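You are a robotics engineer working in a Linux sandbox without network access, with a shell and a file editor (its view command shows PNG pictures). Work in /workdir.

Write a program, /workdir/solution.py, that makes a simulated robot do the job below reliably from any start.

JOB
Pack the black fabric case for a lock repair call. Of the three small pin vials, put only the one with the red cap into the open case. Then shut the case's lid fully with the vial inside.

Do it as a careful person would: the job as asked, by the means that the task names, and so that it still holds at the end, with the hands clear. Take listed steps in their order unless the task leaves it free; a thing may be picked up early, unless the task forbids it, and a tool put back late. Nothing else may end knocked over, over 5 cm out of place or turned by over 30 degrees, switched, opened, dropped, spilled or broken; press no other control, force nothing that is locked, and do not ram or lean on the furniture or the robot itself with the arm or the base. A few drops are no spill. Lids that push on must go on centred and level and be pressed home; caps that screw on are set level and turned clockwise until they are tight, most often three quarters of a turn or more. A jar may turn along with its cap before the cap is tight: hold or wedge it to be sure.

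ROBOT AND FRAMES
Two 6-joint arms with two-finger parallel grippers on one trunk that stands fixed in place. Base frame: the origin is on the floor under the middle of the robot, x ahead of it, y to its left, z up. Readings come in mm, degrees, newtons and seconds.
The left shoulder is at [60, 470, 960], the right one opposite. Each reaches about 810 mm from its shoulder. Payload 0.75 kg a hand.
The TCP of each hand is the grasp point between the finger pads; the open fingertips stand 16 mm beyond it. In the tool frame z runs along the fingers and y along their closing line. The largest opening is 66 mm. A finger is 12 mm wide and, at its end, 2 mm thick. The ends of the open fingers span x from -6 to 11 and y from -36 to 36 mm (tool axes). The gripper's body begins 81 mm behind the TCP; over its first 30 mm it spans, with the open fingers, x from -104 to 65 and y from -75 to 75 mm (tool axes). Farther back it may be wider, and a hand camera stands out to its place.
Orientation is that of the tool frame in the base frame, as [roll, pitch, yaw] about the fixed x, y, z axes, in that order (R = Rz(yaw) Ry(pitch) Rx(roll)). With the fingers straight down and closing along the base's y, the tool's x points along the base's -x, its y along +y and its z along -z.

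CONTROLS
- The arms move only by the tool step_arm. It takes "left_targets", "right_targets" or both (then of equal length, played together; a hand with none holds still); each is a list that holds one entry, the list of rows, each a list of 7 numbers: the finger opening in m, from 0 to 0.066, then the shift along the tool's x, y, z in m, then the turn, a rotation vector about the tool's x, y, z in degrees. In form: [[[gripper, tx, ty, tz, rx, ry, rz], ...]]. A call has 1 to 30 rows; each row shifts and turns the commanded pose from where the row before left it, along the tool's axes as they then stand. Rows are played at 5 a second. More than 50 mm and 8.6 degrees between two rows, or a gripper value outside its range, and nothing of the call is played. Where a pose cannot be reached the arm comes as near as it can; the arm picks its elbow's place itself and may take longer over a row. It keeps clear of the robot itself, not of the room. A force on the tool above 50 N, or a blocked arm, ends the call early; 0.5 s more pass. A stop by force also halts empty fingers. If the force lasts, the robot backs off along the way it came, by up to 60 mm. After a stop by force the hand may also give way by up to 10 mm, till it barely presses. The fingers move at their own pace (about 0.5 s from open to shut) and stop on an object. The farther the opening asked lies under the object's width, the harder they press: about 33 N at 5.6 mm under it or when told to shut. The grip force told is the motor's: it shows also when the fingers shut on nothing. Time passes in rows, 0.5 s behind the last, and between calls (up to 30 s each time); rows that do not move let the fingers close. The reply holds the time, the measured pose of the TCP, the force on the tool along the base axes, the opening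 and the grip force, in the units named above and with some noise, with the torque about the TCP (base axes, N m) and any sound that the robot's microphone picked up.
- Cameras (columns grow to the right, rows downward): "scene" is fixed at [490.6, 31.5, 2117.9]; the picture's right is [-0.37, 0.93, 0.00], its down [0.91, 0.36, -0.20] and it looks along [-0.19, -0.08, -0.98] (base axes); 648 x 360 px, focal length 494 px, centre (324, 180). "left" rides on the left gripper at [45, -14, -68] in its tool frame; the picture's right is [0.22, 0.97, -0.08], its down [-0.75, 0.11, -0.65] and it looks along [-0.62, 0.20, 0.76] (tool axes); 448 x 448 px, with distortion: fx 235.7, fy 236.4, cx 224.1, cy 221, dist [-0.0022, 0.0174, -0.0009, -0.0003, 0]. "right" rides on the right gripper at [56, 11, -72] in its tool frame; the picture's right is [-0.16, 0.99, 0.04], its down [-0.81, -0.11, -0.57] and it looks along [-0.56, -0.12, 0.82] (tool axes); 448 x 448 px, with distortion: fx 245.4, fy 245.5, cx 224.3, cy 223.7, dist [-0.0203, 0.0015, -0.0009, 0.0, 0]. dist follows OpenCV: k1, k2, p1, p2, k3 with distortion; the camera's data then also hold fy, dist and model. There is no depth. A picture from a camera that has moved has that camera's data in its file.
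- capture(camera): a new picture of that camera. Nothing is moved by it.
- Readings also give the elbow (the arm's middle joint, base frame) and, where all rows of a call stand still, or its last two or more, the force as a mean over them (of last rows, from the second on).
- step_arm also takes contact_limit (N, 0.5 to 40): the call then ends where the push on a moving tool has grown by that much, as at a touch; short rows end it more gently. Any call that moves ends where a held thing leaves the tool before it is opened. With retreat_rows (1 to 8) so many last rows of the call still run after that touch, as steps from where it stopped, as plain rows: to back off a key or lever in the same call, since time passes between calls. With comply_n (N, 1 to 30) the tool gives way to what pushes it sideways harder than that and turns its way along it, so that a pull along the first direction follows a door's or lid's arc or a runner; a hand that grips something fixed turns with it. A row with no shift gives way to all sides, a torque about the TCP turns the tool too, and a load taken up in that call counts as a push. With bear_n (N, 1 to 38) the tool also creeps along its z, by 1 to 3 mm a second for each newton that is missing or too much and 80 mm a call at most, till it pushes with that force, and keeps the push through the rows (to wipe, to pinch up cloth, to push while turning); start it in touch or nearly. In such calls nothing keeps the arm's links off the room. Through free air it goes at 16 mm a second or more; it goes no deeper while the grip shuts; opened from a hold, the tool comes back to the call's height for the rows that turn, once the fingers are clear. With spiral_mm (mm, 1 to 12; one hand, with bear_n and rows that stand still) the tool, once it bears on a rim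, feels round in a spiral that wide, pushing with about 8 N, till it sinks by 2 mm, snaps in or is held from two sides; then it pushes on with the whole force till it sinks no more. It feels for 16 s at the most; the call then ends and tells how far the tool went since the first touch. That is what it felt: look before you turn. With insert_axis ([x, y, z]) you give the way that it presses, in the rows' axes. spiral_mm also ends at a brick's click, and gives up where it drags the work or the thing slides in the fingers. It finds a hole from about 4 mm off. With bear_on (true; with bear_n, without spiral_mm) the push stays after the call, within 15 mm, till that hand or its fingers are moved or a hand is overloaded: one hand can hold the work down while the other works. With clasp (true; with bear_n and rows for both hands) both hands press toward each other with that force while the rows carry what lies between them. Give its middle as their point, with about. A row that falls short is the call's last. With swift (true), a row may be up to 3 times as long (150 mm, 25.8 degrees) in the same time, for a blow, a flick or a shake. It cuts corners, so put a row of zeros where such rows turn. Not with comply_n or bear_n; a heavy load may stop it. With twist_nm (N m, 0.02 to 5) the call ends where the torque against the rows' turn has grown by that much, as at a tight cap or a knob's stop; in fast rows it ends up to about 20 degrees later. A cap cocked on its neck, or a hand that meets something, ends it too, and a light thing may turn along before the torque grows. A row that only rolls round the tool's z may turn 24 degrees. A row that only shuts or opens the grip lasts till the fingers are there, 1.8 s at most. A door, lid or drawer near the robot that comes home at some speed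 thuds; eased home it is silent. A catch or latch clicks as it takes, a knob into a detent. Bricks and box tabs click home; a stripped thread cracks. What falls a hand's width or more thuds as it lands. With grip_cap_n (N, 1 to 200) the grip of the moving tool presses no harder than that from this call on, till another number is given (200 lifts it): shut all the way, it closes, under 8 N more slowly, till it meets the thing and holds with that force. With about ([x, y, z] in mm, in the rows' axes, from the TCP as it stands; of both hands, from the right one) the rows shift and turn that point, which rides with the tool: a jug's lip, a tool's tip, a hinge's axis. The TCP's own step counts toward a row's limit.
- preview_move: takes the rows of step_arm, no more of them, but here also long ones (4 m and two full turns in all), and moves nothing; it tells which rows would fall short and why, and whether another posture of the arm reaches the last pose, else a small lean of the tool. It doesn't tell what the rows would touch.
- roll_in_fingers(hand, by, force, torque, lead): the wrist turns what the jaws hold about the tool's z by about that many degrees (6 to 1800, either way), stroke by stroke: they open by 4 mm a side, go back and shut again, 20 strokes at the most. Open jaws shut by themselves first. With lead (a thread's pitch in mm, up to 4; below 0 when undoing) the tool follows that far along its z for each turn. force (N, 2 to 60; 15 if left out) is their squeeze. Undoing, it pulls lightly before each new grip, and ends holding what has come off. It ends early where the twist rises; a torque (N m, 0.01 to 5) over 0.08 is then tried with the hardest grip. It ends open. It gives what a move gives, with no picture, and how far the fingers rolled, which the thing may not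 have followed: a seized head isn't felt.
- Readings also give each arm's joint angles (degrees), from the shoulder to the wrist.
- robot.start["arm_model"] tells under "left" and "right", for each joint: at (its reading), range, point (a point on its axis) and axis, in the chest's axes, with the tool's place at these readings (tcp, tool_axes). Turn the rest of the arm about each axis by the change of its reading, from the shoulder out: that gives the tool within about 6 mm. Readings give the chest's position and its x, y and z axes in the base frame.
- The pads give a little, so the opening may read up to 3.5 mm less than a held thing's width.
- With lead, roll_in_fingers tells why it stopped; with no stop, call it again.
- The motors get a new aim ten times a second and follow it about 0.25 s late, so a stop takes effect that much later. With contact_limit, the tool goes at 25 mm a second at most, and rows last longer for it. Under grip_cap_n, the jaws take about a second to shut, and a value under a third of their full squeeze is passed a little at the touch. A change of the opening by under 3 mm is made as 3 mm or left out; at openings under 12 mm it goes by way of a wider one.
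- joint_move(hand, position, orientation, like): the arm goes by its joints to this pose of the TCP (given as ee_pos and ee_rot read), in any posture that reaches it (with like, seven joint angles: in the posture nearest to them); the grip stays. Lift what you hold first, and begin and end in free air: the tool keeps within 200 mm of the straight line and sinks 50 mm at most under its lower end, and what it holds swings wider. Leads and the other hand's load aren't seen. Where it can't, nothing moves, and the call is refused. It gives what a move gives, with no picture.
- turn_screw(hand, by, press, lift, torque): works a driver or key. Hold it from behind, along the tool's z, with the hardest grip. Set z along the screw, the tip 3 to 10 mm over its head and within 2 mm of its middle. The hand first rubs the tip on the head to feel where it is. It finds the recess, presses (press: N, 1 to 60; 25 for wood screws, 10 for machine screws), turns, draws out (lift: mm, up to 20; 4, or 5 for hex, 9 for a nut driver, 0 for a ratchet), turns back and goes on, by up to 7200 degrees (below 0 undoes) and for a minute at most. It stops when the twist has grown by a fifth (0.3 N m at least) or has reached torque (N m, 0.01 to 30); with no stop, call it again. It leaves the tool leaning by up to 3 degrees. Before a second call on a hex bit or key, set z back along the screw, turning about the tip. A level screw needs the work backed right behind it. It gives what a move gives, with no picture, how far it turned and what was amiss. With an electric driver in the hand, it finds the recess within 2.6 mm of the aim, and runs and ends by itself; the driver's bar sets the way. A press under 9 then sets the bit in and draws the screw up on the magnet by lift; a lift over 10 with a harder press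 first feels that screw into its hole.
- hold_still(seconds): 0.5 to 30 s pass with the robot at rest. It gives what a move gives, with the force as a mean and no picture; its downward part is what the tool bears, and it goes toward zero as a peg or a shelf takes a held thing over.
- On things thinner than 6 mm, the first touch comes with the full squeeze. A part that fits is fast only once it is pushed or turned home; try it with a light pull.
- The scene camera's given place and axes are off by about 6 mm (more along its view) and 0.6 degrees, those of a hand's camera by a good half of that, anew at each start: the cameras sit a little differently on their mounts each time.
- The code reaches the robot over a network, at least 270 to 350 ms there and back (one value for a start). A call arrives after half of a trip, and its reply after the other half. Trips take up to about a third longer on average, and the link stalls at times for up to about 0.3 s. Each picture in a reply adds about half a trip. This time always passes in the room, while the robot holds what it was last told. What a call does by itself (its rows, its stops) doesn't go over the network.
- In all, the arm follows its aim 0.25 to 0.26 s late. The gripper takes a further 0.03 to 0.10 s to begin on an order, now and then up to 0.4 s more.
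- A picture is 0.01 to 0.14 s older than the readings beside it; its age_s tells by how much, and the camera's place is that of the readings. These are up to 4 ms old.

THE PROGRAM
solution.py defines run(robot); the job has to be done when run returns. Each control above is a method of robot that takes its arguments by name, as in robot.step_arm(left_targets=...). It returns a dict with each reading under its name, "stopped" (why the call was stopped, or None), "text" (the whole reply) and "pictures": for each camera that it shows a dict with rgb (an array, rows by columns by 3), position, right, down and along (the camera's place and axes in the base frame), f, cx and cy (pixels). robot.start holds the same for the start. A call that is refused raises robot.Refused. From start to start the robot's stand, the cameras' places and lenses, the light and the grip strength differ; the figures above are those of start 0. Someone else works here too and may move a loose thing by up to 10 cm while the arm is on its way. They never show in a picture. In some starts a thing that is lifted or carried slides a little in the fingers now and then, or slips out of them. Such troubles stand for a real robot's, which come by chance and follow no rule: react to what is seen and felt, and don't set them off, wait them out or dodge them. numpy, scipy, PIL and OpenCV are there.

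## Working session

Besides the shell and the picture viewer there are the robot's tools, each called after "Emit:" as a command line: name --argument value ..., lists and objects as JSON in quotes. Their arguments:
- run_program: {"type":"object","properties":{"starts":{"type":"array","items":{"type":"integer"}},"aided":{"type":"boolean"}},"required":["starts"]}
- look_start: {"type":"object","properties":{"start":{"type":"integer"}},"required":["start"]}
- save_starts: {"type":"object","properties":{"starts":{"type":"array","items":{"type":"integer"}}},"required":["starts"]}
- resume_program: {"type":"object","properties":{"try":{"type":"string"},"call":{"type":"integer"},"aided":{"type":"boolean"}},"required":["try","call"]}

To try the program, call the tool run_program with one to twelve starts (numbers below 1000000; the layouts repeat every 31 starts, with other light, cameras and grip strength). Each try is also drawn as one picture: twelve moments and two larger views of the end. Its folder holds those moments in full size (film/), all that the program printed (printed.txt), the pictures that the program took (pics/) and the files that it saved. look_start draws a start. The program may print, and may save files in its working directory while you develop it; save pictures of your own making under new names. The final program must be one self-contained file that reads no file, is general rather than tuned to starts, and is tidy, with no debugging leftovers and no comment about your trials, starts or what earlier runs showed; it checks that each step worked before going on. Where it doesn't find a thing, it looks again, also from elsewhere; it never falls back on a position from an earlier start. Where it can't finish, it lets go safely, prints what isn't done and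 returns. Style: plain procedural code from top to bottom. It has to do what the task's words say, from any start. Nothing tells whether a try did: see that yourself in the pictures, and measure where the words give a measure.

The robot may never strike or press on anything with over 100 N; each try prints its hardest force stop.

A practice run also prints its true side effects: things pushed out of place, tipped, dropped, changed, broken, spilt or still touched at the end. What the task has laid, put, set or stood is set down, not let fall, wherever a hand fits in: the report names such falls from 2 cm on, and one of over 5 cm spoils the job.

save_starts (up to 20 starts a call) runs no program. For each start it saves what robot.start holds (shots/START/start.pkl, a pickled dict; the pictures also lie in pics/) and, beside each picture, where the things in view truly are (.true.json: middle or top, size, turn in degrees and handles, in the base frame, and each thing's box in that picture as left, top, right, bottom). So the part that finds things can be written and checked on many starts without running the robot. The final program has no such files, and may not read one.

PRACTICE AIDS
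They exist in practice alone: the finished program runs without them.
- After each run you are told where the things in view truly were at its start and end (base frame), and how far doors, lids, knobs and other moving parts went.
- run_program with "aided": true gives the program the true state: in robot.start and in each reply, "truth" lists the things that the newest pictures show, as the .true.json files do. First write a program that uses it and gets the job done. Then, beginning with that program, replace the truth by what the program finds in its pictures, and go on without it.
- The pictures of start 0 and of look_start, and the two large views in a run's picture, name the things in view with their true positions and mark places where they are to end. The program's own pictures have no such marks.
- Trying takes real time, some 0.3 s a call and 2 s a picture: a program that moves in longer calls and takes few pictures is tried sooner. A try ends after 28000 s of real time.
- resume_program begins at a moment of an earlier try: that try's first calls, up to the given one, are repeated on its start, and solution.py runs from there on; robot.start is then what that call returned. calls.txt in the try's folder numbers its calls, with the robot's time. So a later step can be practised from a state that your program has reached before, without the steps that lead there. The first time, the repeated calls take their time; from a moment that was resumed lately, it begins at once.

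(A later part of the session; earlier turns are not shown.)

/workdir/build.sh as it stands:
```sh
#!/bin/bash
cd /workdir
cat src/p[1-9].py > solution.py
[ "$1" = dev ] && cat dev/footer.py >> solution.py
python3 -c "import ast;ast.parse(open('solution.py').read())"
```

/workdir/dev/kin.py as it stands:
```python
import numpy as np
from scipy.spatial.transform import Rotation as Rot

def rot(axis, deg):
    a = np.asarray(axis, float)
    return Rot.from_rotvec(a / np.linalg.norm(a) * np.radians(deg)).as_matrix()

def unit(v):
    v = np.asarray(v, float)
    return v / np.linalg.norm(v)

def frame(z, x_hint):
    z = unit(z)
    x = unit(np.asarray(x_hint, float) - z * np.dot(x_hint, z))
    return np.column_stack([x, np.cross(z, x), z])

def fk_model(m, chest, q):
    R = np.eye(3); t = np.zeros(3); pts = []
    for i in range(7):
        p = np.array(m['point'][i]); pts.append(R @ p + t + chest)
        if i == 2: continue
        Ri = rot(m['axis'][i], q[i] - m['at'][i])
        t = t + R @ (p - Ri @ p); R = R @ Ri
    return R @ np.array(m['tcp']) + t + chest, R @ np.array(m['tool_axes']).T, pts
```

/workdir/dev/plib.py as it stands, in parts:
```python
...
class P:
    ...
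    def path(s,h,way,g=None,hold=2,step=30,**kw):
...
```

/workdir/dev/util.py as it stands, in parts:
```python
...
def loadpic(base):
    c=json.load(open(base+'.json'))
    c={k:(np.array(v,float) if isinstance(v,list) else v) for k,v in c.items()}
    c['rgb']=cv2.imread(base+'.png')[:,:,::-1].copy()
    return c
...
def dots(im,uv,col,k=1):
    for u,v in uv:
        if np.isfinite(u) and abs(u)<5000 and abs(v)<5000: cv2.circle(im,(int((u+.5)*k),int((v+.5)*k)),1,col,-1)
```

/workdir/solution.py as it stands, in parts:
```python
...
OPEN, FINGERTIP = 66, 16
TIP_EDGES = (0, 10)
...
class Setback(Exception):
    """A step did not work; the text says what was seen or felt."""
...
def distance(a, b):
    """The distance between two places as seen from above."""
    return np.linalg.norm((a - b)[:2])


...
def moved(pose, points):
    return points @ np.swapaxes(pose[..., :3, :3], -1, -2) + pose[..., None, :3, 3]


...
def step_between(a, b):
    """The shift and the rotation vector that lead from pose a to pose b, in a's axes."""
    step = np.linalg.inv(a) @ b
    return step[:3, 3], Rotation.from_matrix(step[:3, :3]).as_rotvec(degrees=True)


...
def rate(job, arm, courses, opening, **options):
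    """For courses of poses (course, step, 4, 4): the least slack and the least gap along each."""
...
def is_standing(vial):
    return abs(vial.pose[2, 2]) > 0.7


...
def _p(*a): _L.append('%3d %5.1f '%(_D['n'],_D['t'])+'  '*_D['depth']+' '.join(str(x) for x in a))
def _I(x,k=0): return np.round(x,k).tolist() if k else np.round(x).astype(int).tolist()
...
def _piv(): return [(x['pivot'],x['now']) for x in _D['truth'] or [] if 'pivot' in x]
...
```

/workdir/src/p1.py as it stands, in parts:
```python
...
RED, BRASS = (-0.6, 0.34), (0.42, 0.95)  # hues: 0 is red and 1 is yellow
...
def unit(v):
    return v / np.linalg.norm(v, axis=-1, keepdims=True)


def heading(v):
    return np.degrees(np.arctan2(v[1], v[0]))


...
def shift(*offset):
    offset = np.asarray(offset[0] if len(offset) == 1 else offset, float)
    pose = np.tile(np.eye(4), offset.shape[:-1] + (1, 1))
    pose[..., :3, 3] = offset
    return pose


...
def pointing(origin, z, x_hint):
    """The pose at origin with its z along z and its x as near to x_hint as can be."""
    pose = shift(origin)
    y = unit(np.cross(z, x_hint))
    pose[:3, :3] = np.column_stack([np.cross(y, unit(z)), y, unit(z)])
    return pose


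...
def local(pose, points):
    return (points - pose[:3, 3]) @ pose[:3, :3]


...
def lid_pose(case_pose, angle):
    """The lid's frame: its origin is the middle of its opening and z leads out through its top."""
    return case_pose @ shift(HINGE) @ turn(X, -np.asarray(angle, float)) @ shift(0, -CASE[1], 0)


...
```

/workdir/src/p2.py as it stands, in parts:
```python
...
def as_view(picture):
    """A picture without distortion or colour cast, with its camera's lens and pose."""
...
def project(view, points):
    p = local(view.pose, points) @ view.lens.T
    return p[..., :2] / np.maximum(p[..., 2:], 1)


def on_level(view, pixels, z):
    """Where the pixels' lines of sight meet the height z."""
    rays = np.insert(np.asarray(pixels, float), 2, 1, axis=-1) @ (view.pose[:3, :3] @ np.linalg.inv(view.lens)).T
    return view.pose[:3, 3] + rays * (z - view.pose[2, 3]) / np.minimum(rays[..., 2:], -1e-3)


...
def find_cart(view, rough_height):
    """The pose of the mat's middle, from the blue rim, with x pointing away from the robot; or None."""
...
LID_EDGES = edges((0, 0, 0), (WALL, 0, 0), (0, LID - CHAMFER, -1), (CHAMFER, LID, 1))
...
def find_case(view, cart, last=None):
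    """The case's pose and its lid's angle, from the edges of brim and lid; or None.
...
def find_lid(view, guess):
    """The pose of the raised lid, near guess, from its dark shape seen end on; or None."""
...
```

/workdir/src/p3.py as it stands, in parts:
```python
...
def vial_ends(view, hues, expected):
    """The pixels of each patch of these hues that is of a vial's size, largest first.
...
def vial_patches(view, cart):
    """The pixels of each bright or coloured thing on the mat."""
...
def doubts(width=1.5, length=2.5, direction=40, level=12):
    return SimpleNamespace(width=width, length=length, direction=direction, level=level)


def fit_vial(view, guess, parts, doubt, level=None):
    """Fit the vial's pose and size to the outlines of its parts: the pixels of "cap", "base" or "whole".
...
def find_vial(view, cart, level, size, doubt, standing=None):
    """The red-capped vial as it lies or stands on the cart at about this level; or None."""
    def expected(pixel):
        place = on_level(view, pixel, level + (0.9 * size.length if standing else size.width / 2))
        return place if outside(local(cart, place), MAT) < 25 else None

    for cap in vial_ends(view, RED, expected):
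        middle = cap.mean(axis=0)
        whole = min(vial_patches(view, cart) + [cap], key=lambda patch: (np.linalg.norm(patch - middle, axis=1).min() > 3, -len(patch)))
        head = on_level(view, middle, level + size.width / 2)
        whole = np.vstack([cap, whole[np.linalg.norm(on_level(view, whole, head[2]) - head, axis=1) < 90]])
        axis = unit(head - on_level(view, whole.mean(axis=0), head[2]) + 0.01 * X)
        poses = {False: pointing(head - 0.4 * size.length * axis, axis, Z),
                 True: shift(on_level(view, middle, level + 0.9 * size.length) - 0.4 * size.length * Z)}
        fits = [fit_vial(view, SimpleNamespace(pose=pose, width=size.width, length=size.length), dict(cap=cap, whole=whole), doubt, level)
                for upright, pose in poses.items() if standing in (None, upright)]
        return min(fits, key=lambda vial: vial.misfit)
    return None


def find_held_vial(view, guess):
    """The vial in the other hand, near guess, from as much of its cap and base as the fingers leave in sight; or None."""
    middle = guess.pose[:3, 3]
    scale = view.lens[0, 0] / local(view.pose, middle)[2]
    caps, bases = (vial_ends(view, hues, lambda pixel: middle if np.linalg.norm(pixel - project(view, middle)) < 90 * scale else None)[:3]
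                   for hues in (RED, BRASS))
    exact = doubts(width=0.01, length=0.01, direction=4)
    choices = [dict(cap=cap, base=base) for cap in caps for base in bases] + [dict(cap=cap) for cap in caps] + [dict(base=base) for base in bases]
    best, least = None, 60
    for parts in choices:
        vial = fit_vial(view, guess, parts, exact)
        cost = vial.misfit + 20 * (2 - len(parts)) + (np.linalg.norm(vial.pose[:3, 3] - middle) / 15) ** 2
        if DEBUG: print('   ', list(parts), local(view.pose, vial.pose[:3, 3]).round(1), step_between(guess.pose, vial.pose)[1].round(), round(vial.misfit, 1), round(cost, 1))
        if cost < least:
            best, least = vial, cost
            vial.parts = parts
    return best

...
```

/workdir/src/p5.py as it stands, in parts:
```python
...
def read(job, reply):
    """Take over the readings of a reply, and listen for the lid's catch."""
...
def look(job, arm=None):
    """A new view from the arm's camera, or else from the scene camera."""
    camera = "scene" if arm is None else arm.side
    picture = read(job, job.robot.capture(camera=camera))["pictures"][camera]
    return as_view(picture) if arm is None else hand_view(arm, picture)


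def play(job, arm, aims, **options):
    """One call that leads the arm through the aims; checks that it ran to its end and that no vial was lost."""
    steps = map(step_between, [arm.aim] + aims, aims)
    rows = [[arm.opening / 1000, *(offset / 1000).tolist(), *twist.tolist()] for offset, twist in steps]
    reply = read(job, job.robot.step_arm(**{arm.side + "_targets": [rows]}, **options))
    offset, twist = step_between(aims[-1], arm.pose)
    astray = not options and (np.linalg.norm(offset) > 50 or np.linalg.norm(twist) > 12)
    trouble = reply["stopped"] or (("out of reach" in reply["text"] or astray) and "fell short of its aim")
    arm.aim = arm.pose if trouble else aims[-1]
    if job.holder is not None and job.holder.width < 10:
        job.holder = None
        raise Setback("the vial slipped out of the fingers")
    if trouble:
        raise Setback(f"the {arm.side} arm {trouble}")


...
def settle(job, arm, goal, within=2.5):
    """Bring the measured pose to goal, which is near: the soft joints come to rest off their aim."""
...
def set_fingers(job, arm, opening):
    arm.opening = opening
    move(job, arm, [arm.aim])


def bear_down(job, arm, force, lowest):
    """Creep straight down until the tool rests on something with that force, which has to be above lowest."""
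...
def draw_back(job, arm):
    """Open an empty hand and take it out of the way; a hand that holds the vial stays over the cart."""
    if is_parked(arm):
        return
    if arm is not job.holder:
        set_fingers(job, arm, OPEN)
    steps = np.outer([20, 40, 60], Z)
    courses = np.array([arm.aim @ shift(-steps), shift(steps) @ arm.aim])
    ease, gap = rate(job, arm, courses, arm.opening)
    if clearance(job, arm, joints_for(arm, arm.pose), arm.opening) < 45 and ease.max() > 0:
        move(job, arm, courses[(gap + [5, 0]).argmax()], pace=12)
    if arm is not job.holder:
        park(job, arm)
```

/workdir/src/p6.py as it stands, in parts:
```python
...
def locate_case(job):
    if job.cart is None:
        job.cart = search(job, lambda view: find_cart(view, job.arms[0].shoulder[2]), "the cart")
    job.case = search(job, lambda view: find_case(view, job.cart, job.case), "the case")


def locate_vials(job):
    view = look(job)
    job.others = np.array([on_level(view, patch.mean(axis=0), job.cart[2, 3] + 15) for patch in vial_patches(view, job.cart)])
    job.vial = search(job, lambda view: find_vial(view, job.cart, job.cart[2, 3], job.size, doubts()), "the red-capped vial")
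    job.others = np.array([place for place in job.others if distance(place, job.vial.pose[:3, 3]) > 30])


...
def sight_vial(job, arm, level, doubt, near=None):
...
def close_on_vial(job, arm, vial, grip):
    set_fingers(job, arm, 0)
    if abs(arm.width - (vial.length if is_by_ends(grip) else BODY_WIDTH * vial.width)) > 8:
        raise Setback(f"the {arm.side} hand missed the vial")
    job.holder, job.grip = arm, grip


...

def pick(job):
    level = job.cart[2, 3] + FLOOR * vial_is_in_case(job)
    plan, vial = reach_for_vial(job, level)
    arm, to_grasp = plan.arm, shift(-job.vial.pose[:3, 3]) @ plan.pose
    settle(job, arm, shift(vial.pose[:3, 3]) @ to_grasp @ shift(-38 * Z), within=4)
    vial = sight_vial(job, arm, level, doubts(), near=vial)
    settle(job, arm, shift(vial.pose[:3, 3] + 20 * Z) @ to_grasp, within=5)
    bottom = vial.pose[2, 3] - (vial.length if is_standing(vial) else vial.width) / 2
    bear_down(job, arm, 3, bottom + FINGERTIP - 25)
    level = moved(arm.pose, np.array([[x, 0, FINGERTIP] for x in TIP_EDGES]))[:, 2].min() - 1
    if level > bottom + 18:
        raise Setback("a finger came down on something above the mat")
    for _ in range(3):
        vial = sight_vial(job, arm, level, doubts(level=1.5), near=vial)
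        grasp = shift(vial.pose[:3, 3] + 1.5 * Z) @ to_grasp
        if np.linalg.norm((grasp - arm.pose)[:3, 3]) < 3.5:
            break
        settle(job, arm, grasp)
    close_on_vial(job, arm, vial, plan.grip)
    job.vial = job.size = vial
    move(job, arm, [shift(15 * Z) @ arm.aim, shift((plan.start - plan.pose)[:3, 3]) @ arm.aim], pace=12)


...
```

View /workdir/z.png

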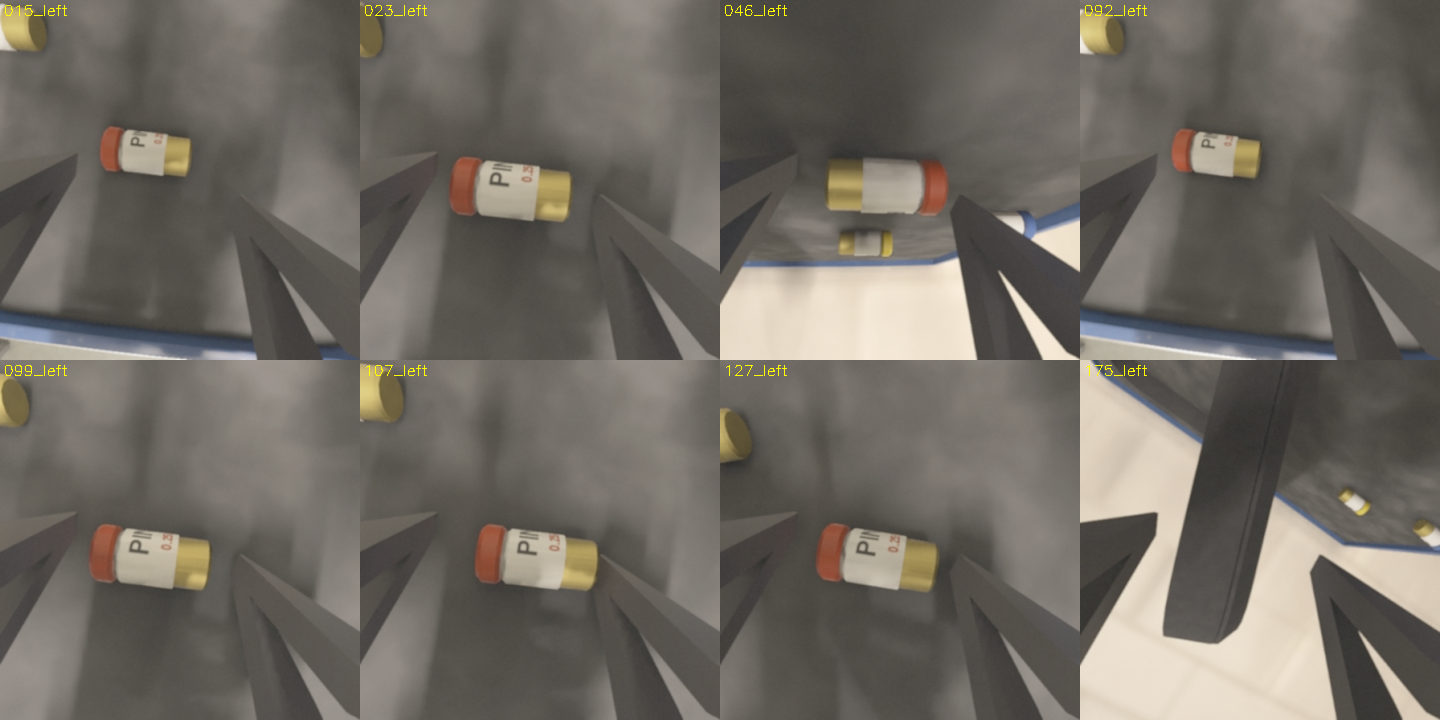

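```bash
cd /workdir && ls dev && cat dev/t_held.py | head -40 && cat runs/012_start20/pics/023_left.json && grep -rh "out of reach" runs/*/ --include=*.txt | head -3 | cut -c1-400
```

```text
exp1.py
feas.py
fing.pkl
footer.py
kin.py
lag.py
lg.py
ov.py
plib.py
probe1.py
probe2.py
probe3.py
probe4.py
rect.py
show.sh
src_v1
t_cal.py
t_col.py
t_fing.py
t_fing2.py
t_geo.py
t_held.py
t_lid.py
t_plan.py
t_plan2.py
t_scan.py
t_scene.py
t_shut.py
t_vial.py
t_vial2.py
tips.py
util.py
import sys,glob,time,re,ast; sys.path.insert(0,'/workdir/dev')
import util as U
exec(''.join(open(f'/workdir/src/p{i}.py').read() for i in (1,2,3)))
DEBUG=True; ims=[]
def test(f,pos,axis_tool,w,l,fr=0.3):
    global BASE_LENGTH; BASE_LENGTH=fr
    v=as_view(U.loadpic(f)); S=pickle.load(open('/workdir/shots/'+f.split('start')[1].split('/')[0]+'/start.pkl','rb')); h='right'
    T=shift(S[h+'_ee_pos']); T[:3,:3]=Rotation.from_euler('xyz',S[h+'_ee_rot'],degrees=True).as_matrix()
    v.pose=np.linalg.inv(T)@as_view(S['pictures'][h]).pose
    g=SimpleNamespace(pose=pointing(pos,np.array(axis_tool,float),Y),width=w,length=l); print(f); r=find_held_vial(v,g)
    im=np.clip(255*(v.rgb/255)**.6,0,255).astype(np.uint8)[:,:,::-1].copy()
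    if r:
        print('  ->',r.pose[:3,3].round(1))
        for p in r.parts.values():
            m=np.zeros((448,448),np.uint8); m[p[:,1],p[:,0]]=1; im[(m>0)&(cv2.erode(m,np.ones((3,3)))==0)]=(255,0,0)
        for ww,z in ((1,l/2),(1,l/2-CAP_HEIGHT*w),(BODY_WIDTH,(fr-.5)*l),(BODY_WIDTH,-l/2)): U.dots(im,project(v,moved(r.pose,RING*ww*w/2+z*Z)),(0,255,0))
    ims.append(cv2.resize(im[:300,100:380],None,fx=1.3,fy=1.3))
import pickle
for n,z in (('032',81),('034',46),('037',21),('039',6)): test(f'/workdir/runs/007_start0/pics/{n}_right',[4,0,z],[-1,0,0],20.7,38.8)
for n,z in (('029',91),('031',56),('034',26),('036',6)): test(f'/workdir/runs/011_start14/pics/{n}_right',[4,0,z],[-1,0,0],24,44)
test('/workdir/runs/011_start3/pics/042_right',[-3,0,91],[-1,0,0],23,40.6); ims.append(ims[0]*0)
cv2.imwrite('/workdir/z.png',np.vstack([np.hstack(ims[i:i+5]) for i in (0,5)]))
{"position": [648.7, 226.2, 1070.7], "right": [-0.3945, -0.9049, 0.1599], "down": [-0.913, 0.4057, 0.0438], "along": [-0.1046, -0.1288, -0.9861], "f": 286.2, "cx": 212.2, "cy": 233.1, "fy": 285.3, "dist": [-0.0668, 0.0215, 0.0, -0.0013, 0], "model": "radial", "age_s": 0.033}right hand out of reach, approached as far as the arm can: row 1 (row 1: joint 5 at its end (1 is at the shoulder); short by 10.0 mm and 2.0 degrees)
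 48 108.7     move r [509.6, -144.6, 1080.8] lag [0, 0, 0] w 65.6 F[-5, -5, 1] right hand out of reach, approached as far as the arm can: row 1 (row 1: the arm is stretched; short by 3.0 mm and 1.0 degrees)
121 226.9     move l [632.9, 219.5, 980.6] lag [0, 0, 0] w 66.0 F[10, -4, 14] left hand out of reach, approached as far as the arm can: row 2 (row 2: joint 6 at its end (1 is at the shoulder); short by 1.0 mm and 6.0 degrees)
```

```bash
cd /workdir && python3 - <<'EOF'
import re
s=open('src/p3.py').read()
old=s[s.index('    for cap in vial_ends(view, RED, expected):'):s.index('def find_held_vial')]
new='''    caps = vial_ends(view, RED, expected)
    if not caps:
        return None
    cap, middle = caps[0], caps[0].mean(axis=0)
    head = on_level(view, middle, level + size.width / 2)

    def from_head(pixels):
        return np.linalg.norm(on_level(view, pixels, head[2]) - head, axis=1)

    patch = min(vial_patches(view, cart) + [cap], key=lambda patch: (np.linalg.norm(patch - middle, axis=1).min() > 3, -len(patch)))
    bases = [base for base in vial_ends(view, BRASS, expected) if from_head(base).mean() < 1.3 * size.length]
    fits = []
    for rest in [patch[from_head(patch) < 90]] + bases[:2]:
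        whole = np.vstack([cap, rest])
        axis = unit(head - on_level(view, whole.mean(axis=0), head[2]) + 0.01 * X)
        poses = {False: pointing(head - 0.4 * size.length * axis, axis, Z),
                 True: shift(on_level(view, middle, level + 0.9 * size.length) - 0.4 * size.length * Z)}
        fits += [fit_vial(view, SimpleNamespace(pose=pose, width=size.width, length=size.length), dict(cap=cap, whole=whole), doubt, level)
                 for upright, pose in poses.items() if standing in (None, upright)]
    return min(fits, key=lambda vial: vial.misfit)


'''
open('src/p3.py','w').write(s.replace(old,new))
EOF
cat dev/t_scene.py; cat dev/util.py | head -40
```

```text
import sys,time; sys.path.insert(0,'/workdir/dev')
import util as U
exec(open('/workdir/src/p1.py').read()+open('/workdir/src/p2.py').read())
def yaw(T): return np.degrees(np.arctan2(T[1,0],T[0,0]))
if __name__=='__main__':
  E=[]
  for s in map(int,sys.argv[1:]) if sys.argv[1:] else range(40):
    T=U.truth(s); v=as_view(U.loadpic(f'/workdir/shots/{s}/pics/000_scene')); t=time.time()
    cart=find_cart(v,960); t1=time.time(); case=find_case(v,cart); t2=time.time()
    tc=shift(T['C'])@turn(Z,T['yaw'])
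    print(s,'cart',np.round(local(tc,cart[:3,3])),round(yaw(cart)-T['yaw'],1),'case',np.round(local(tc,case.pose[:3,3])),round(yaw(case.pose)-T['yaw'],1),'lid',round(case.lid-T['lid'],1),'rel',np.round(local(case.pose,cart[:3,3])[:2]),'fit',round(find_case.last[0],2),round(case.alt,2),round(t1-t,1),round(t2-t1,1),flush=True)
import sys,json,pickle,cv2
sys.path.insert(0,'/workdir/dev')
from kin import *
def loadpic(base):
    c=json.load(open(base+'.json'))
    c={k:(np.array(v,float) if isinstance(v,list) else v) for k,v in c.items()}
    c['rgb']=cv2.imread(base+'.png')[:,:,::-1].copy()
    return c
def camR(c): 
    M=np.column_stack([c['right'],c['down'],c['along']]); u,_,vt=np.linalg.svd(M); return u@vt
def proj(c,P):
    q=(np.atleast_2d(P)-c['position'])@camR(c)
    z=np.where(q[:,2]>1,q[:,2],np.nan)
    x,y=q[:,0]/z,q[:,1]/z
    if 'dist' in c:
        k1,k2,p1,p2,k3=c['dist']; r=x*x+y*y; s=1+k1*r+k2*r*r+k3*r**3
        x,y=x*s+2*p1*x*y+p2*(r+2*x*x), y*s+p1*(r+2*y*y)+2*p2*x*y
        x[r>3]=np.nan
    return np.column_stack([x*c['f']+c['cx'],y*c.get('fy',c['f'])+c['cy']])
def ray(c,uv):
    uv=np.atleast_2d(uv).astype(float)
    K=np.array([[c['f'],0,c['cx']],[0,c.get('fy',c['f']),c['cy']],[0,0,1]])
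    n=cv2.undistortPoints(uv[:,None],K,np.array(c.get('dist',np.zeros(5)),float))[:,0]
    return np.column_stack([n,np.ones(len(n))])@camR(c).T
def onz(c,uv,z):
    d=ray(c,uv); return c['position']+d*((z-c['position'][2])/d[:,2])[:,None]
def rr(hx,hy,r,n=8):
    P=[]
    for k,(sx,sy) in enumerate(((1,1),(-1,1),(-1,-1),(1,-1))):
        for a in np.linspace(0,90,n)+90*k:
            P.append([sx*(hx-r)+r*np.cos(np.radians(a)),sy*(hy-r)+r*np.sin(np.radians(a))])
    P=np.array(P+P[:1]); Q=[]
    for a,b in zip(P[:-1],P[1:]): Q+=list(np.linspace(a,b,max(1,int(np.linalg.norm(b-a)/4)),endpoint=False))
    return np.array(Q)
def gam(im,g=0.6): return (255*(im/255.)**g).astype(np.uint8)
def truth(s):
    t=json.load(open(f'/workdir/shots/{s}/pics/000_scene.true.json'))['things']
    top=[x for x in t if 'top' in x][0]; lid=[x for x in t if 'pivot' in x][0]
    v=[x for x in t if x['name']=='pin vial']
    ax=-np.array(lid['axis']); 
```

```bash
cd /workdir && cat > dev/t_v3.py <<'EOF'
import sys,glob,time,json; sys.path.insert(0,'/workdir/dev')
import util as U
exec(''.join(open(f'/workdir/src/p{i}.py').read() for i in (1,2,3)))
size=SimpleNamespace(width=23,length=41)
if sys.argv[1]=='scene':
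  for s in range(40):
    v=as_view(U.loadpic(f'/workdir/shots/{s}/pics/000_scene')); cart=find_cart(v,960)
    r=find_vial(v,cart,cart[2,3],size,doubts())
    t=[x for x in json.load(open(f'/workdir/shots/{s}/pics/000_scene.true.json'))['things'] if x['name']=='pin vial']
    x=min(t,key=lambda x:np.linalg.norm(x['centre']-r.pose[:3,3]))
    print(s,(r.pose[:3,3]-x['centre']).round(),round(heading(r.pose[:3,2])-x.get('yaw',0)),round(r.pose[2,2],1),x['tilt'],round(r.misfit,1),end=' | ' if s%2==0 else '\n')
else:
  d=f'/workdir/runs/{sys.argv[1]}/pics/'; cart=find_cart(as_view(U.loadpic(d+'000_scene')),960)
  for n in sys.argv[2:]:
    v=as_view(U.loadpic(d+n)); t=time.time(); r=find_vial(v,cart,cart[2,3]-10,size,doubts(),False)
    print(n,r.pose[:3,3].round(),r.pose[:3,2].round(2),round(r.width,1),round(r.length,1),round(r.misfit,1),round(time.time()-t,2))
EOF
python3 dev/t_v3.py 012_start20 015_left 023_left 046_left 092_left 099_left 107_left 127_left; python3 dev/t_v3.py scene
```

```text
015_left [638. 221. 978.] [ 0.49  0.87 -0.05] 21.3 43.4 5.5 0.05
023_left [641. 221. 979.] [ 0.51  0.86 -0.07] 21.5 43.3 4.9 0.09
046_left [628. 214. 976.] [ 0.43  0.9  -0.1 ] 20.6 44.1 10.4 0.06
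092_left [636. 221. 976.] [ 0.49  0.87 -0.05] 21.4 43.0 5.0 0.05
099_left [641. 222. 979.] [ 0.51  0.86 -0.09] 21.6 43.2 4.5 0.07
107_left [642. 220. 981.] [ 0.51  0.85 -0.14] 21.5 43.4 5.9 0.06
127_left [651. 231. 983.] [ 0.74  0.67 -0.09] 21.7 43.3 5.2 0.06
0 [-4. -3.  0.] 91 -0.0 90 2.6 | 1 [ 3.  4. -6.] 91 0.0 90 2.6
2 [-13.  -0.  -8.] 91 0.0 90 2.3 | 3 [3. 6. 4.] 111 1.0 0 6.2
4 [5. 5. 1.] 90 0.0 90 4.0 | 5 [-1.  6.  7.] 90 -0.0 90 2.7
6 [-10.  -0.  11.] 92 0.0 90 2.6 | 7 [-15.   3.   8.] 91 0.0 90 1.5
8 [11.  1.  1.] 92 0.0 90 2.7 | 9 [-4. -4. -7.] 92 -0.0 90 1.9
10 [-6.  7. -8.] 92 -0.0 90 2.8 | 11 [-3. -4.  1.] 90 0.0 90 2.1
12 [-9.  8. -8.] 88 0.0 90 1.9 | 13 [3. 6. 8.] 92 0.0 90 1.8
14 [ 6. -1. -7.] 91 -0.0 90 2.9 | 15 [  3. -15.  12.] -82 1.0 0 8.5
16 [-8.  6. -8.] 89 -0.0 90 2.4 | 17 [-6. -1.  1.] 91 -0.0 90 2.2
18 [11.  3. 10.] 92 -0.0 90 2.8 | 19 [3. 6. 2.] 90 0.0 90 1.9
20 [ -3. -13.  13.] 90 0.0 90 2.5 | 21 [-7. -7. -1.] 90 0.0 90 2.2
22 [-7. 13.  2.] 90 0.0 90 2.7 | 23 [  1. -12. -11.] 92 0.0 90 2.4
24 [  1.  -6. -14.] 91 -0.0 90 2.4 | 25 [ 2. -5. 15.] 32 1.0 0 6.7
26 [1. 5. 5.] 94 0.0 90 2.2 | 27 [-4.  0.  8.] 92 0.0 90 2.1
28 [1. 9. 7.] 90 -0.0 90 1.4 | 29 [ 4.  1. -8.] 90 -0.0 90 1.4
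30 [ 0. -2.  2.] 90 0.0 90 2.2 | 31 [-4. -2.  9.] 92 0.0 90 3.3
32 [-6. 10. -5.] 92 0.0 90 1.6 | 33 [-2. -1. -6.] 91 0.0 90 2.3
34 [-6. 12.  5.] -59 1.0 0 6.1 | 35 [-8. 12.  8.] 93 0.0 90 1.7
36 [-9. -3. -7.] 92 0.0 90 2.9 | 37 [6. 5. 2.] 90 0.0 90 2.2
38 [-11.  11.   5.] 91 0.0 90 2.3 | 39 [ 3. 11. -1.] 93 -0.0 90 1.1
```

```bash
cd /workdir && for r in 012_start0 012_start14 012_start3 012_start25; do echo $r; awk '/> pick/{f=1} /plan_set_down/{f=0} f' runs/$r/dbg.txt | sed 's/  */ /g; s/, /,/g' | cut -c1-125; done
```

```text
012_start0
 4 0.0 > pick
 4 0.0 plan_pick {'arm': 'left','grip': [6,4,0],'pose': [392,139,980],'start': [409,157,1055],'gap': 31.3,'worth': 83.6,'ease
 4 0.0 > park right
 5 4.3 move l [300.3,470.4,1157.4] lag [0,0,0] w 66.0 F[0,0,2] 
 7 12.9 move l [410.3,157.4,1054.0] lag [1,1,-1] w 66.0 F[-18,15,-11] 
 8 12.9 sight_vial [398,151,964] in tool [11.8,-7.9,90.1] axis [-0.01,1.0,-0.03] size 21.9 40.5 misfit 6.4 [] cam [-3.7,4.1,1
 9 15.8 move l [404.5,150.1,1006.2] lag [2,0,-3] w 66.0 F[8,-7,7] 
 9 15.8 settle err [1.6,-0.4,-1.6]
 10 15.8 sight_vial [398,149,965] in tool [6.5,-2.1,40.8] axis [-0.01,1.0,-0.06] size 22.0 41.1 misfit 7.7 [] cam [-3.9,4.1,1
 11 18.0 move l [402.9,149.0,992.2] lag [3,1,-2] w 66.0 F[7,-6,7] 
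 11 18.0 settle err [0.6,0.3,0.8]
 13 23.7 bear_down l 3N [402.6,148.7,980.2] tilt 0 low 945 w 65.8 F[-7,6,2] 
 14 23.7 sight_vial [395,147,972] in tool [7.8,-1.9,8.3] axis [-0.0,1.0,-0.07] size 20.6 38.7 misfit 10.2 [] cam [-4.1,4.1,1.
 15 25.8 move l [402.5,148.6,980.2] lag [6,2,1] w 66.0 F[2,2,4] 
 16 27.3 move l [402.4,148.5,980.0] lag [9,4,2] w 66.0 F[18,-10,15] 
 17 28.7 move l [402.3,148.5,980.0] lag [12,5,2] w 66.0 F[19,-10,16] 
 18 30.2 move l [402.2,148.5,980.0] lag [15,7,3] w 66.0 F[21,-9,15] 
 19 31.6 move l [402.1,148.4,980.1] lag [17,9,4] w 66.0 F[22,-9,16] 
 20 33.1 move l [402.0,148.4,980.2] lag [20,10,5] w 66.0 F[23,-6,15] 
 20 33.1 settle err [2.6,1.6,0.9]
 21 33.1 sight_vial [395,147,972] in tool [7.1,-2.0,8.1] axis [-0.01,1.0,-0.07] size 20.7 38.4 misfit 10.6 [] cam [-4.4,4.0,1
 22 35.4 move l [395.2,145.5,979.4] lag [13,7,4] w 37.7 F[16,-5,15] 
 23 38.3 move l [400.8,155.3,1044.8] lag [1,0,-6] w 37.7 F[-13,11,-10] 
012_start14
 4 0.0 > pick
 4 0.0 plan_pick {'arm': 'left','grip': [7,3,0],'pose': [534,189,967],'start': [504,207,1041],'gap': 51.7,'worth': 85.0,'ease
 4 0.0 > park right
 5 4.3 move l [300.3,469.7,1157.8] lag [0,0,0] w 65.9 F[-1,1,-2] 
 7 12.9 move l [502.4,209.4,1039.1] lag [-1,2,-2] w 65.9 F[-10,8,-4] 
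 8 12.9 sight_vial [519,189,969] in tool [-5.8,-19.5,71.8] axis [-0.04,1.0,0.01] size 23.0 43.0 misfit 6.6 [] cam [1.7,0.6,-0
 9 15.6 move l [515.7,189.8,1012.8] lag [-1,2,-2] w 65.9 F[-19,13,-6] 
 9 15.6 settle err [0.2,0.1,-0.4]
 10 15.6 sight_vial [520,190,967] in tool [2.9,-0.0,45.5] axis [-0.03,1.0,-0.04] size 22.7 42.9 misfit 9.1 [] cam [1.5,0.6,-0
 11 18.1 move l [524.2,186.6,1000.2] lag [-1,-1,4] w 65.9 F[3,-3,8] 
 12 19.6 move l [523.6,190.3,986.3] lag [-1,0,-4] w 65.9 F[10,-6,7] 
 13 21.0 move l [523.1,190.6,990.6] lag [-1,0,-7] w 65.9 F[-16,10,-8] 
 13 21.0 settle err [-0.6,0.8,-3.5]
 15 26.7 bear_down l 3N [524.5,189.5,972.0] tilt 10 low 947 w 65.6 F[-2,2,5] 
 16 26.7 sight_vial [523,191,965] in tool [3.2,1.7,6.6] axis [0.0,1.0,-0.06] size 23.1 43.7 misfit 11.5 [] cam [1.8,0.5,-0.9]
 17 29.0 move l [524.4,189.2,972.0] lag [0,-1,0] w 43.5 F[7,-6,6] 
 18 31.9 move l [497.8,207.5,1026.4] lag [4,-1,-19] w 43.5 F[17,-10,0] 
012_start3
 4 0.0 > pick
 4 0.0 plan_pick {'arm': 'left','grip': [4,4,16],'pose': [426,179,997],'start': [417,206,1071],'gap': 34.7,'worth': 70.3,'eas
 4 0.0 > park right
 5 4.2 move l [300.1,469.8,1156.9] lag [0,0,0] w 65.9 F[1,-1,2] 
 7 12.8 move l [416.0,208.0,1069.0] lag [-1,2,-2] w 65.9 F[-17,11,-8] 
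 8 12.8 sight_vial [419,173,982] in tool [8.3,-27.6,89.1] axis [0.17,-0.0,-0.99] size 23.5 41.3 misfit 2.9 [] cam [2.1,-2.5,-
 9 15.6 move l [426.7,182.3,1035.4] lag [-1,3,-2] w 65.9 F[-18,12,-7] 
 9 15.6 settle err [-0.4,1.2,-0.1]
 10 15.6 sight_vial [418,171,980] in tool [4.5,-2.8,56.7] axis [0.19,-0.02,-0.98] size 23.3 41.1 misfit 3.0 [] cam [2.0,-2.4,
 11 18.0 move l [425.4,172.8,1020.8] lag [2,1,3] w 65.9 F[4,-2,8] 
 12 19.4 move l [423.1,174.4,1009.3] lag [3,1,-4] w 65.9 F[12,-8,7] 
 13 20.9 move l [420.8,175.0,1009.4] lag [1,1,-10] w 65.9 F[-7,4,-8] 
 14 22.3 move l [421.6,174.6,1018.1] lag [1,1,-8] w 65.9 F[-13,10,-10] 
 14 22.3 settle err [-0.6,-0.0,2.1]
 18 33.7 bear_down l 3N [423.4,173.7,974.2] tilt 10 low 951 w 65.9 F[9,-5,16] 
 19 33.7 sight_vial [418,170,977] in tool [6.9,1.5,-1.7] axis [0.18,-0.03,-0.98] size 22.7 39.7 misfit 4.8 [] cam [2.1,-2.5,-
 20 36.1 move l [420.3,175.8,980.0] lag [1,2,-14] w 65.9 F[-12,9,-9] 
 21 37.8 move l [421.1,173.5,994.7] lag [1,2,-14] w 65.9 F[-14,11,-8] 
 21 37.8 settle err [-0.5,-0.6,0.4]
 22 37.8 sight_vial [418,171,978] in tool [1.2,-0.1,17.6] axis [0.19,-0.01,-0.98] size 22.9 40.5 misfit 3.9 [] cam [2.1,-2.5,
 23 40.4 move l [419.9,172.5,994.7] lag [0,1,-14] w 22.1 F[-9,6,-1] 
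 24 43.2 move l [414.5,196.1,1057.1] lag [3,-3,-25] w 22.1 F[-2,1,-10] 
012_start25
 4 0.0 > pick
 4 0.0 plan_pick {'arm': 'left','grip': [-2,6,15],'pose': [463,120,1017],'start': [457,145,1088],'gap': 47.4,'worth': 69.3,'e
 4 0.0 > park right
 5 4.1 move l [300.4,469.8,1157.8] lag [0,0,0] w 66.0 F[-1,-1,-2] 
 7 12.7 move l [457.0,147.6,1085.9] lag [0,3,-2] w 66.0 F[-15,11,-8] 
 8 12.7 sight_vial [462,113,1005] in tool [5.7,4.4,87.3] axis [0.33,0.01,-0.94] size 23.8 41.4 misfit 2.7 [] cam [0.9,2.8,-1.
 9 15.3 move l [456.6,130.6,1061.4] lag [0,2,3] w 66.0 F[2,0,7] 
 10 16.7 move l [456.8,130.7,1053.0] lag [0,1,0] w 66.0 F[4,-3,6] 
 10 16.7 settle err [-0.1,-1.2,-2.9]
 11 16.7 sight_vial [462,114,1002] in tool [-0.3,-0.5,54.1] axis [0.35,0.0,-0.94] size 23.4 41.3 misfit 1.1 [] cam [0.4,2.7,-
 12 19.2 move l [461.4,120.7,1036.4] lag [1,2,0] w 66.0 F[-4,5,1] 
 12 19.2 settle err [0.8,1.1,-0.4]
 15 27.7 bear_down l 3N [461.8,120.2,991.5] tilt 20 low 972 w 66.0 F[0,2,10] 
 16 27.7 sight_vial [461,116,995] in tool [4.3,1.8,-1.9] axis [0.47,-0.11,-0.88] size 21.8 39.5 misfit 9.1 [] cam [-1.5,4.5,2
 17 30.1 move l [458.7,123.0,996.6] lag [1,2,-14] w 66.0 F[-8,8,-6] 
 18 31.7 move l [459.5,122.8,1011.6] lag [1,2,-14] w 66.0 F[-9,8,-7] 
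 18 31.7 settle err [0.3,0.3,0.5]
 19 31.7 sight_vial [460,116,996] in tool [1.0,1.0,17.4] axis [0.42,-0.06,-0.91] size 22.5 40.4 misfit 4.0 [] cam [-1.5,4.6,2
 20 34.1 move l [458.6,122.5,1011.7] lag [0,2,-14] w 22.6 F[-9,7,0] 
 21 36.9 move l [454.2,143.5,1069.0] lag [2,-2,-27] w 22.6 F[0,-1,-9] 
```

```bash
cd /workdir && python3 - <<'EOF'
s=open('src/p6.py').read()
old=s[s.index('    settle(job, arm, shift(vial.pose[:3, 3] + 20 * Z) @ to_grasp, within=5)'):s.index('    close_on_vial(job, arm, vial, plan.grip)')]
new='''    for tries_left in (2, 1, 0):
        settle(job, arm, shift(vial.pose[:3, 3] + (10 + 5 * tries_left) * Z) @ to_grasp, within=3 + tries_left)
        level = feel_level(job, arm, vial)
        vial = sight_vial(job, arm, level, doubts(level=1.5), near=vial)
        if not tries_left or is_standing(vial) or distance(vial.pose[:3, 3] + to_grasp[:3, 3], arm.pose[:3, 3]) < 4.5:
            break
        move(job, arm, [shift(20 * Z) @ arm.aim])
    if is_standing(vial):
        for _ in range(2):
            settle(job, arm, shift(vial.pose[:3, 3] + 1.5 * Z) @ to_grasp, within=3)
            vial = sight_vial(job, arm, level, doubts(level=1.5), near=vial)
'''
s=s.replace(old,new)
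s=s.replace('''def pick(job):
''','''def feel_level(job, arm, vial):
    """Lower the open fingers beside the vial; gives the height of what they come to rest on."""
    bottom = vial.pose[2, 3] - (vial.length if is_standing(vial) else vial.width) / 2
    bear_down(job, arm, 3, bottom + FINGERTIP - 25)
    level = moved(arm.pose, np.array([[x, 0, FINGERTIP] for x in TIP_EDGES]))[:, 2].min() - 1
    if level > bottom + 18:
        raise Setback("a finger came down on something above the mat")
    return level


def pick(job):
''')
open('src/p6.py','w').write(s)

s=open('src/p5.py').read()
old=s[s.index('    reply = read(job, job.robot.step_arm('):s.index('    if job.holder is not None and job.holder.width < 10:')]
new='''    lag = lag_of(arm)
    reply = read(job, job.robot.step_arm(**{arm.side + "_targets": [rows]}, **options))
    trouble = reply["stopped"] or ("out of reach" in reply["text"] and "cannot reach its aim")
    arm.aim = arm.pose if trouble else aims[-1]
    if not options and lag_of(arm) > max(50, lag + 5):
        trouble = "is held back"
'''
s=s.replace(old,new)
s=s.replace('''def play(job''','''def lag_of(arm):
    """How far the tool is from its aim; a degree counts as 4 mm."""
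    offset, twist = step_between(arm.aim, arm.pose)
    return max(np.linalg.norm(offset), 4 * np.linalg.norm(twist))


def play(job''')
old=s[s.index('    if arm is not job.holder:\n        set_fingers(job, arm, OPEN)\n    steps'):s.index('    ease, gap = rate(job, arm, courses, arm.opening)')]
new='''    if lag_of(arm) > 30:
        move(job, arm, [shift(12 * Z) @ arm.pose], pace=12)
    if arm is not job.holder:
        set_fingers(job, arm, OPEN)
    steps = np.outer([20, 40, 60], Z)
    courses = np.array([arm.aim @ shift(-steps), shift(steps) @ arm.aim])
'''
s=s.replace(old,new)
open('src/p5.py','w').write(s)
EOF
cat > dev/lidmode.py <<'EOF'

# ---- lid only, with truth along the way
def pack_vial(job):
    locate_case(job); locate_vials(job)
_move0=move
def move(job,arm,poses,pace=25):
    if pace in (6,5):
        for p in poses:
            _move0(job,arm,[p],pace=pace); look(job); _p('   truth',_piv(),'spin lag',_I(step_between(arm.aim,arm.pose)[1],1))
    else: _move0(job,arm,poses,pace=pace)
EOF
./build.sh dev && cat dev/lidmode.py >> solution.py
```

```text
(no output)
```

Emit:
run_program --starts '[20]' --aided true

```text
start 20: the program ran to its end; ended at 69 s after 46 calls; force stops 0; side effects: none; picture: runs/013_start20/film.png
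truly, at the start (base frame, mm): pin vial middle [634.0, 207.0, 976.0], turned -38.0 degrees; programmer case top [493.0, -53.0, 978.0], turned -38.0 degrees; programmer case lid middle [589.0, 69.0, 1092.0], turned to 110.0 degrees (shut 0.0, open 110.0)
truly, at the end (base frame, mm): pin vial middle [634.0, 207.0, 976.0], turned -38.0 degrees; programmer case lid middle [461.0, -87.0, 1034.0], turned to -0.0 degrees (shut 0.0, open 110.0)
truly, parts that move: programmer case lid turns from 0 (shut) to 110 (open) degrees: 110 at the start, -0 to 110 on the way, -0 at the end; top tool cabinet drawer slides from 0 (shut) to 375 (open) mm: 0 at the start, 0 to 0 on the way, 0 at the end; second tool cabinet drawer slides from 0 (shut) to 375 (open) mm: 0 at the start, 0 to 0 on the way, 0 at the end
Done: the red-capped vial is in the case, and the lid has clicked shut.
```

```bash
cd /workdir && sed 's/  */ /g; s/, /,/g' runs/013_start20/dbg.txt | cut -c1-150
```

```text
 2 0.0 locate_case case [490,-65,978] -38 lid 111 fit [1.1,1.1,0.94,1.1] [([554.0,24.0,1009.0],110.0)]
 4 0.0 locate_vials vial [631,194,990] [0.61,0.79,0.01] true [634.0,207.0,976.0] [22.0,44.0] tilt 90 others [[733,225,993],[726,121,993]]
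 4 0.0 > shut_lid
 5 0.0 locate_case case [490,-65,978] -39 lid 111 fit [1.07,1.07,0.94,1.07,1.07] [([554.0,24.0,1009.0],110.0)]
 5 0.0 > swing_lid
 5 0.0 plan_lid_grip {'arm': 'left','grip': [-122,-30,18],'start': [446,195,1173],'worth': 28.8,'ease': 15.4,'gap': 40.3}
 6 4.7 move l [299.9,469.1,1157.4] lag [0,0,0] w 66.0 F[-2,0,-1] 
 8 13.1 move l [445.5,195.5,1176.0] lag [-1,1,3] w 66.0 F[1,2,6] 
 9 13.1 check_case_unmoved case [490,-65,978] -39 lid 111 fit [1.09,1.09,0.95,0.96,1.09] [([554.0,24.0,1009.0],110.0)]
 10 13.1 sight_lid fit 1.16 [30.5,-18.7,6.6,-9.1,-3.5,-0.6] cam [-2.7,7.1,8.2] [([554.0,24.0,1009.0],110.0)]
 11 17.0 move l [478.5,179.6,1135.9] lag [-2,-2,4] w 66.0 F[2,0,8] 
 11 17.0 settle err [-0.8,-2.3,1.4]
 12 17.0 sight_lid fit 1.89 [0.8,9.2,-8.0,-2.1,0.2,1.8] cam [-2.7,7.1,8.2] [([554.0,24.0,1009.0],110.0)]
 13 19.2 move l [475.8,184.0,1130.8] lag [-2,-1,-2] w 66.0 F[-15,4,-7] 
 14 20.6 move l [476.2,184.3,1135.4] lag [-3,0,-3] w 66.0 F[-15,4,-8] 
 14 20.6 settle err [-0.5,0.7,-1.4]
 15 22.9 move l [502.7,153.8,1116.0] lag [-1,2,-3] w 66.0 F[-14,9,-5] 
 15 22.9 settle err [2.3,2.4,-0.1]
 16 24.5 move l [502.9,152.8,1116.3] lag [0,1,-3] w 34.8 F[-12,5,1] 
 17 26.5 move l [498.0,140.3,1117.6] lag [5,2,-10] w 34.3 F[4,1,1] 
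 18 26.5 truth [([552.0,17.0,1009.0],103.6)] spin lag [-0.9,0.5,-1.1]
 19 29.1 move l [486.2,126.4,1119.9] lag [4,2,-13] w 34.3 F[-4,6,-7] 
 20 29.1 truth [([547.0,10.0,1009.0],95.4)] spin lag [-0.8,1.2,-0.5]
 21 31.6 move l [472.8,112.5,1121.4] lag [2,2,-14] w 34.2 F[-6,8,-10] 
 22 31.6 truth [([540.0,4.0,1009.0],87.6)] spin lag [-0.7,1.7,-0.1]
 23 34.1 move l [458.9,97.2,1129.4] lag [0,1,-6] w 34.2 F[-8,12,-6] 
 24 34.1 truth [([535.0,-2.0,1016.0],81.4)] spin lag [-0.6,0.7,0.3]
 25 36.6 move l [448.0,83.3,1127.0] lag [1,2,-6] w 34.2 F[-8,14,-8] 
 26 36.6 truth [([532.0,-6.0,1014.0],72.8)] spin lag [-0.4,0.7,0.2]
 27 39.1 move l [437.6,69.9,1122.5] lag [1,2,-5] w 34.2 F[-6,14,-7] 
 28 39.1 truth [([531.0,-9.0,1012.0],64.1)] spin lag [-0.5,0.6,-0.0]
 29 41.6 move l [426.4,56.4,1115.3] lag [1,2,-5] w 34.1 F[-8,17,-6] 
 30 41.6 truth [([529.0,-12.0,1011.0],55.5)] spin lag [-0.7,0.5,0.1]
 31 44.1 move l [417.5,44.4,1107.2] lag [2,2,-3] w 34.1 F[-5,14,-3] 
 32 44.1 truth [([530.0,-16.0,1010.0],47.9)] spin lag [-0.4,0.3,0.0]
 33 46.3 move l [416.3,42.9,1107.9] lag [0,1,-2] w 66.0 F[-7,17,-6] 
 34 48.1 move l [410.4,44.7,1094.0] lag [4,-5,-16] w 66.0 F[10,-16,2] 
 35 48.1 truth [([530.0,-16.0,1009.0],47.6)] spin lag [-0.3,1.3,1.3]
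 36 50.6 move l [400.6,38.7,1096.9] lag [2,0,-2] w 66.0 F[4,-3,4] 
 37 50.6 truth [([529.0,-16.0,1009.0],46.7)] spin lag [-0.5,0.3,0.3]
 38 53.2 move l [392.7,30.4,1087.7] lag [1,0,2] w 66.0 F[2,-1,6] 
 39 53.2 truth [([529.0,-16.0,1009.0],38.7)] spin lag [-0.5,-0.1,0.1]
 40 55.7 move l [387.7,22.0,1072.2] lag [2,-1,1] w 66.0 F[3,0,6] 
 41 55.7 truth [([529.0,-16.0,1009.0],22.8)] spin lag [-0.6,0.1,0.1]
 42 59.8 move l [340.1,55.6,1055.0] lag [2,-4,-17] w 66.0 F[7,-17,0] heard: click
 43 59.8 truth [([529.0,-16.0,1009.0],-0.0)] spin lag [-0.4,1.4,1.6]
 43 59.8 > park left
 45 68.8 move l [302.4,469.1,1150.5] lag [3,0,-7] w 66.0 F[0,-1,-9] 
 46 68.8 locate_case case [457,-98,978] -44 lid 2 fit [0.48,0.48,0.44,0.44,0.19,0.96,1.01,0.42,0.24,0.22,0.21] [([529.0,-16.0,1009.0],-0.0)]
```

```bash
cd /workdir && cat dev/t_lid.py; ls runs/013_start20/pics | grep left.png; sed -n 40,80p dev/util.py
```

```text
import sys,time,pickle,glob; sys.path.insert(0,'/workdir/dev')
import util as U
exec(''.join(open(f'/workdir/src/p{i}.py').read() for i in (1,2,3)))
ims=[]; rng=np.random.default_rng(0)
for s,names in ((24,('004_left','009_left')),(29,('004_right','009_right')),(18,('002_right','007_right'))):
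    d=f'/workdir/runs/006_start{s}/pics/'
    sv=as_view(U.loadpic(d+'000_scene')); cart=find_cart(sv,960); case=find_case(sv,cart)
    for n in names:
        v=as_view(U.loadpic(d+n)); g0=lid_pose(case.pose,case.lid)
        for k in range(4):
            g=g0@shift(rng.uniform(-15,15,3)*(k>0)); t=time.time(); L=find_lid(v,g)
            print(s,n,round(find_lid.last[0],2),local(g0,moved(L,np.array([[-122,-22,18.]]))[0]).round(1),step_between(g0,L)[1].round(1),round(time.time()-t,1))
        im=np.clip(255*(v.rgb/255)**.5,0,255).astype(np.uint8)[:,:,::-1].copy()
        U.dots(im,project(v,moved(g0,LID_EDGES.points)),(0,0,255)); U.dots(im,project(v,moved(L,LID_EDGES.points)),(0,255,255)); ims.append(im[:330])
cv2.imwrite('/workdir/z.png',np.vstack([np.hstack(ims[i::2]) for i in range(2)]))
000_left.png
011_left.png
013_left.png
    ax=-np.array(lid['axis']); 
    return dict(C=np.array(top['top'])-[0,0,12],yaw=top['yaw'],lid=lid['now'],vials=v)
def dots(im,uv,col,k=1):
    for u,v in uv:
        if np.isfinite(u) and abs(u)<5000 and abs(v)<5000: cv2.circle(im,(int((u+.5)*k),int((v+.5)*k)),1,col,-1)
```

```bash
cd /workdir && cat > dev/t_lid2.py <<'EOF'
import sys,time,pickle,glob,re,ast; sys.path.insert(0,'/workdir/dev')
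import util as U
exec(''.join(open(f'/workdir/src/p{i}.py').read() for i in (1,2,3)))
ims=[]
for run in sys.argv[1:]:
    d=f'/workdir/runs/{run}/pics/'
    sv=as_view(U.loadpic(d+'000_scene')); cart=find_cart(sv,960); case=find_case(sv,cart)
    fs=sorted(glob.glob(d+'*_left.png')+glob.glob(d+'*_right.png'))[-2:]
    g=g0=lid_pose(case.pose,case.lid)
    for f in fs:
        v=as_view(U.loadpic(f[:-4])); L=find_lid(v,g)
        print(run,f[-13:],round(find_lid.last[0],2),local(g0,moved(L,np.array([[-122,-22,18.]]))[0]).round(1),step_between(g0,L)[1].round(1),'eye',local(L,v.pose[:3,3]).round())
        im=np.clip(255*(v.rgb/255)**.5,0,255).astype(np.uint8)[:,:,::-1].copy()
        U.dots(im,project(v,moved(g0,LID_EDGES.points)),(0,0,255)); U.dots(im,project(v,moved(L,LID_EDGES.points)),(0,255,255)); ims.append(im); g=L
cv2.imwrite('/workdir/z.png',np.vstack([np.hstack(ims[i::2]) for i in range(2)]))
EOF
python3 dev/t_lid2.py 013_start20 012_start0 012_start14
```

```text
013_start20 /011_left.png 1.17 [-119.5   -8.3   32.5] [-9.3 -3.2  0.5] eye [-289.  -72.  -14.]
013_start20 /013_left.png 1.89 [-134.4  -14.8   29. ] [-11.2  -2.7   1.5] eye [-235.  -34.    7.]
012_start0 081_right.png 1.2 [-115.8   -9.6   22.5] [ 0.1 -1.2  1.5] eye [-296.  -35.   30.]
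012_start0 084_right.png 1.47 [-116.    -9.    20.5] [ 0.5 -1.7  1.7] eye [-267.  -17.   30.]
012_start14 /069_left.png 1.46 [-124.2  -24.9   22.9] [ 2.  -1.4  0.5] eye [-263.   69.    2.]
012_start14 /071_left.png 1.61 [-124.8  -24.6   23.2] [ 1.8 -1.2  1.1] eye [-236.   62.    4.]
```

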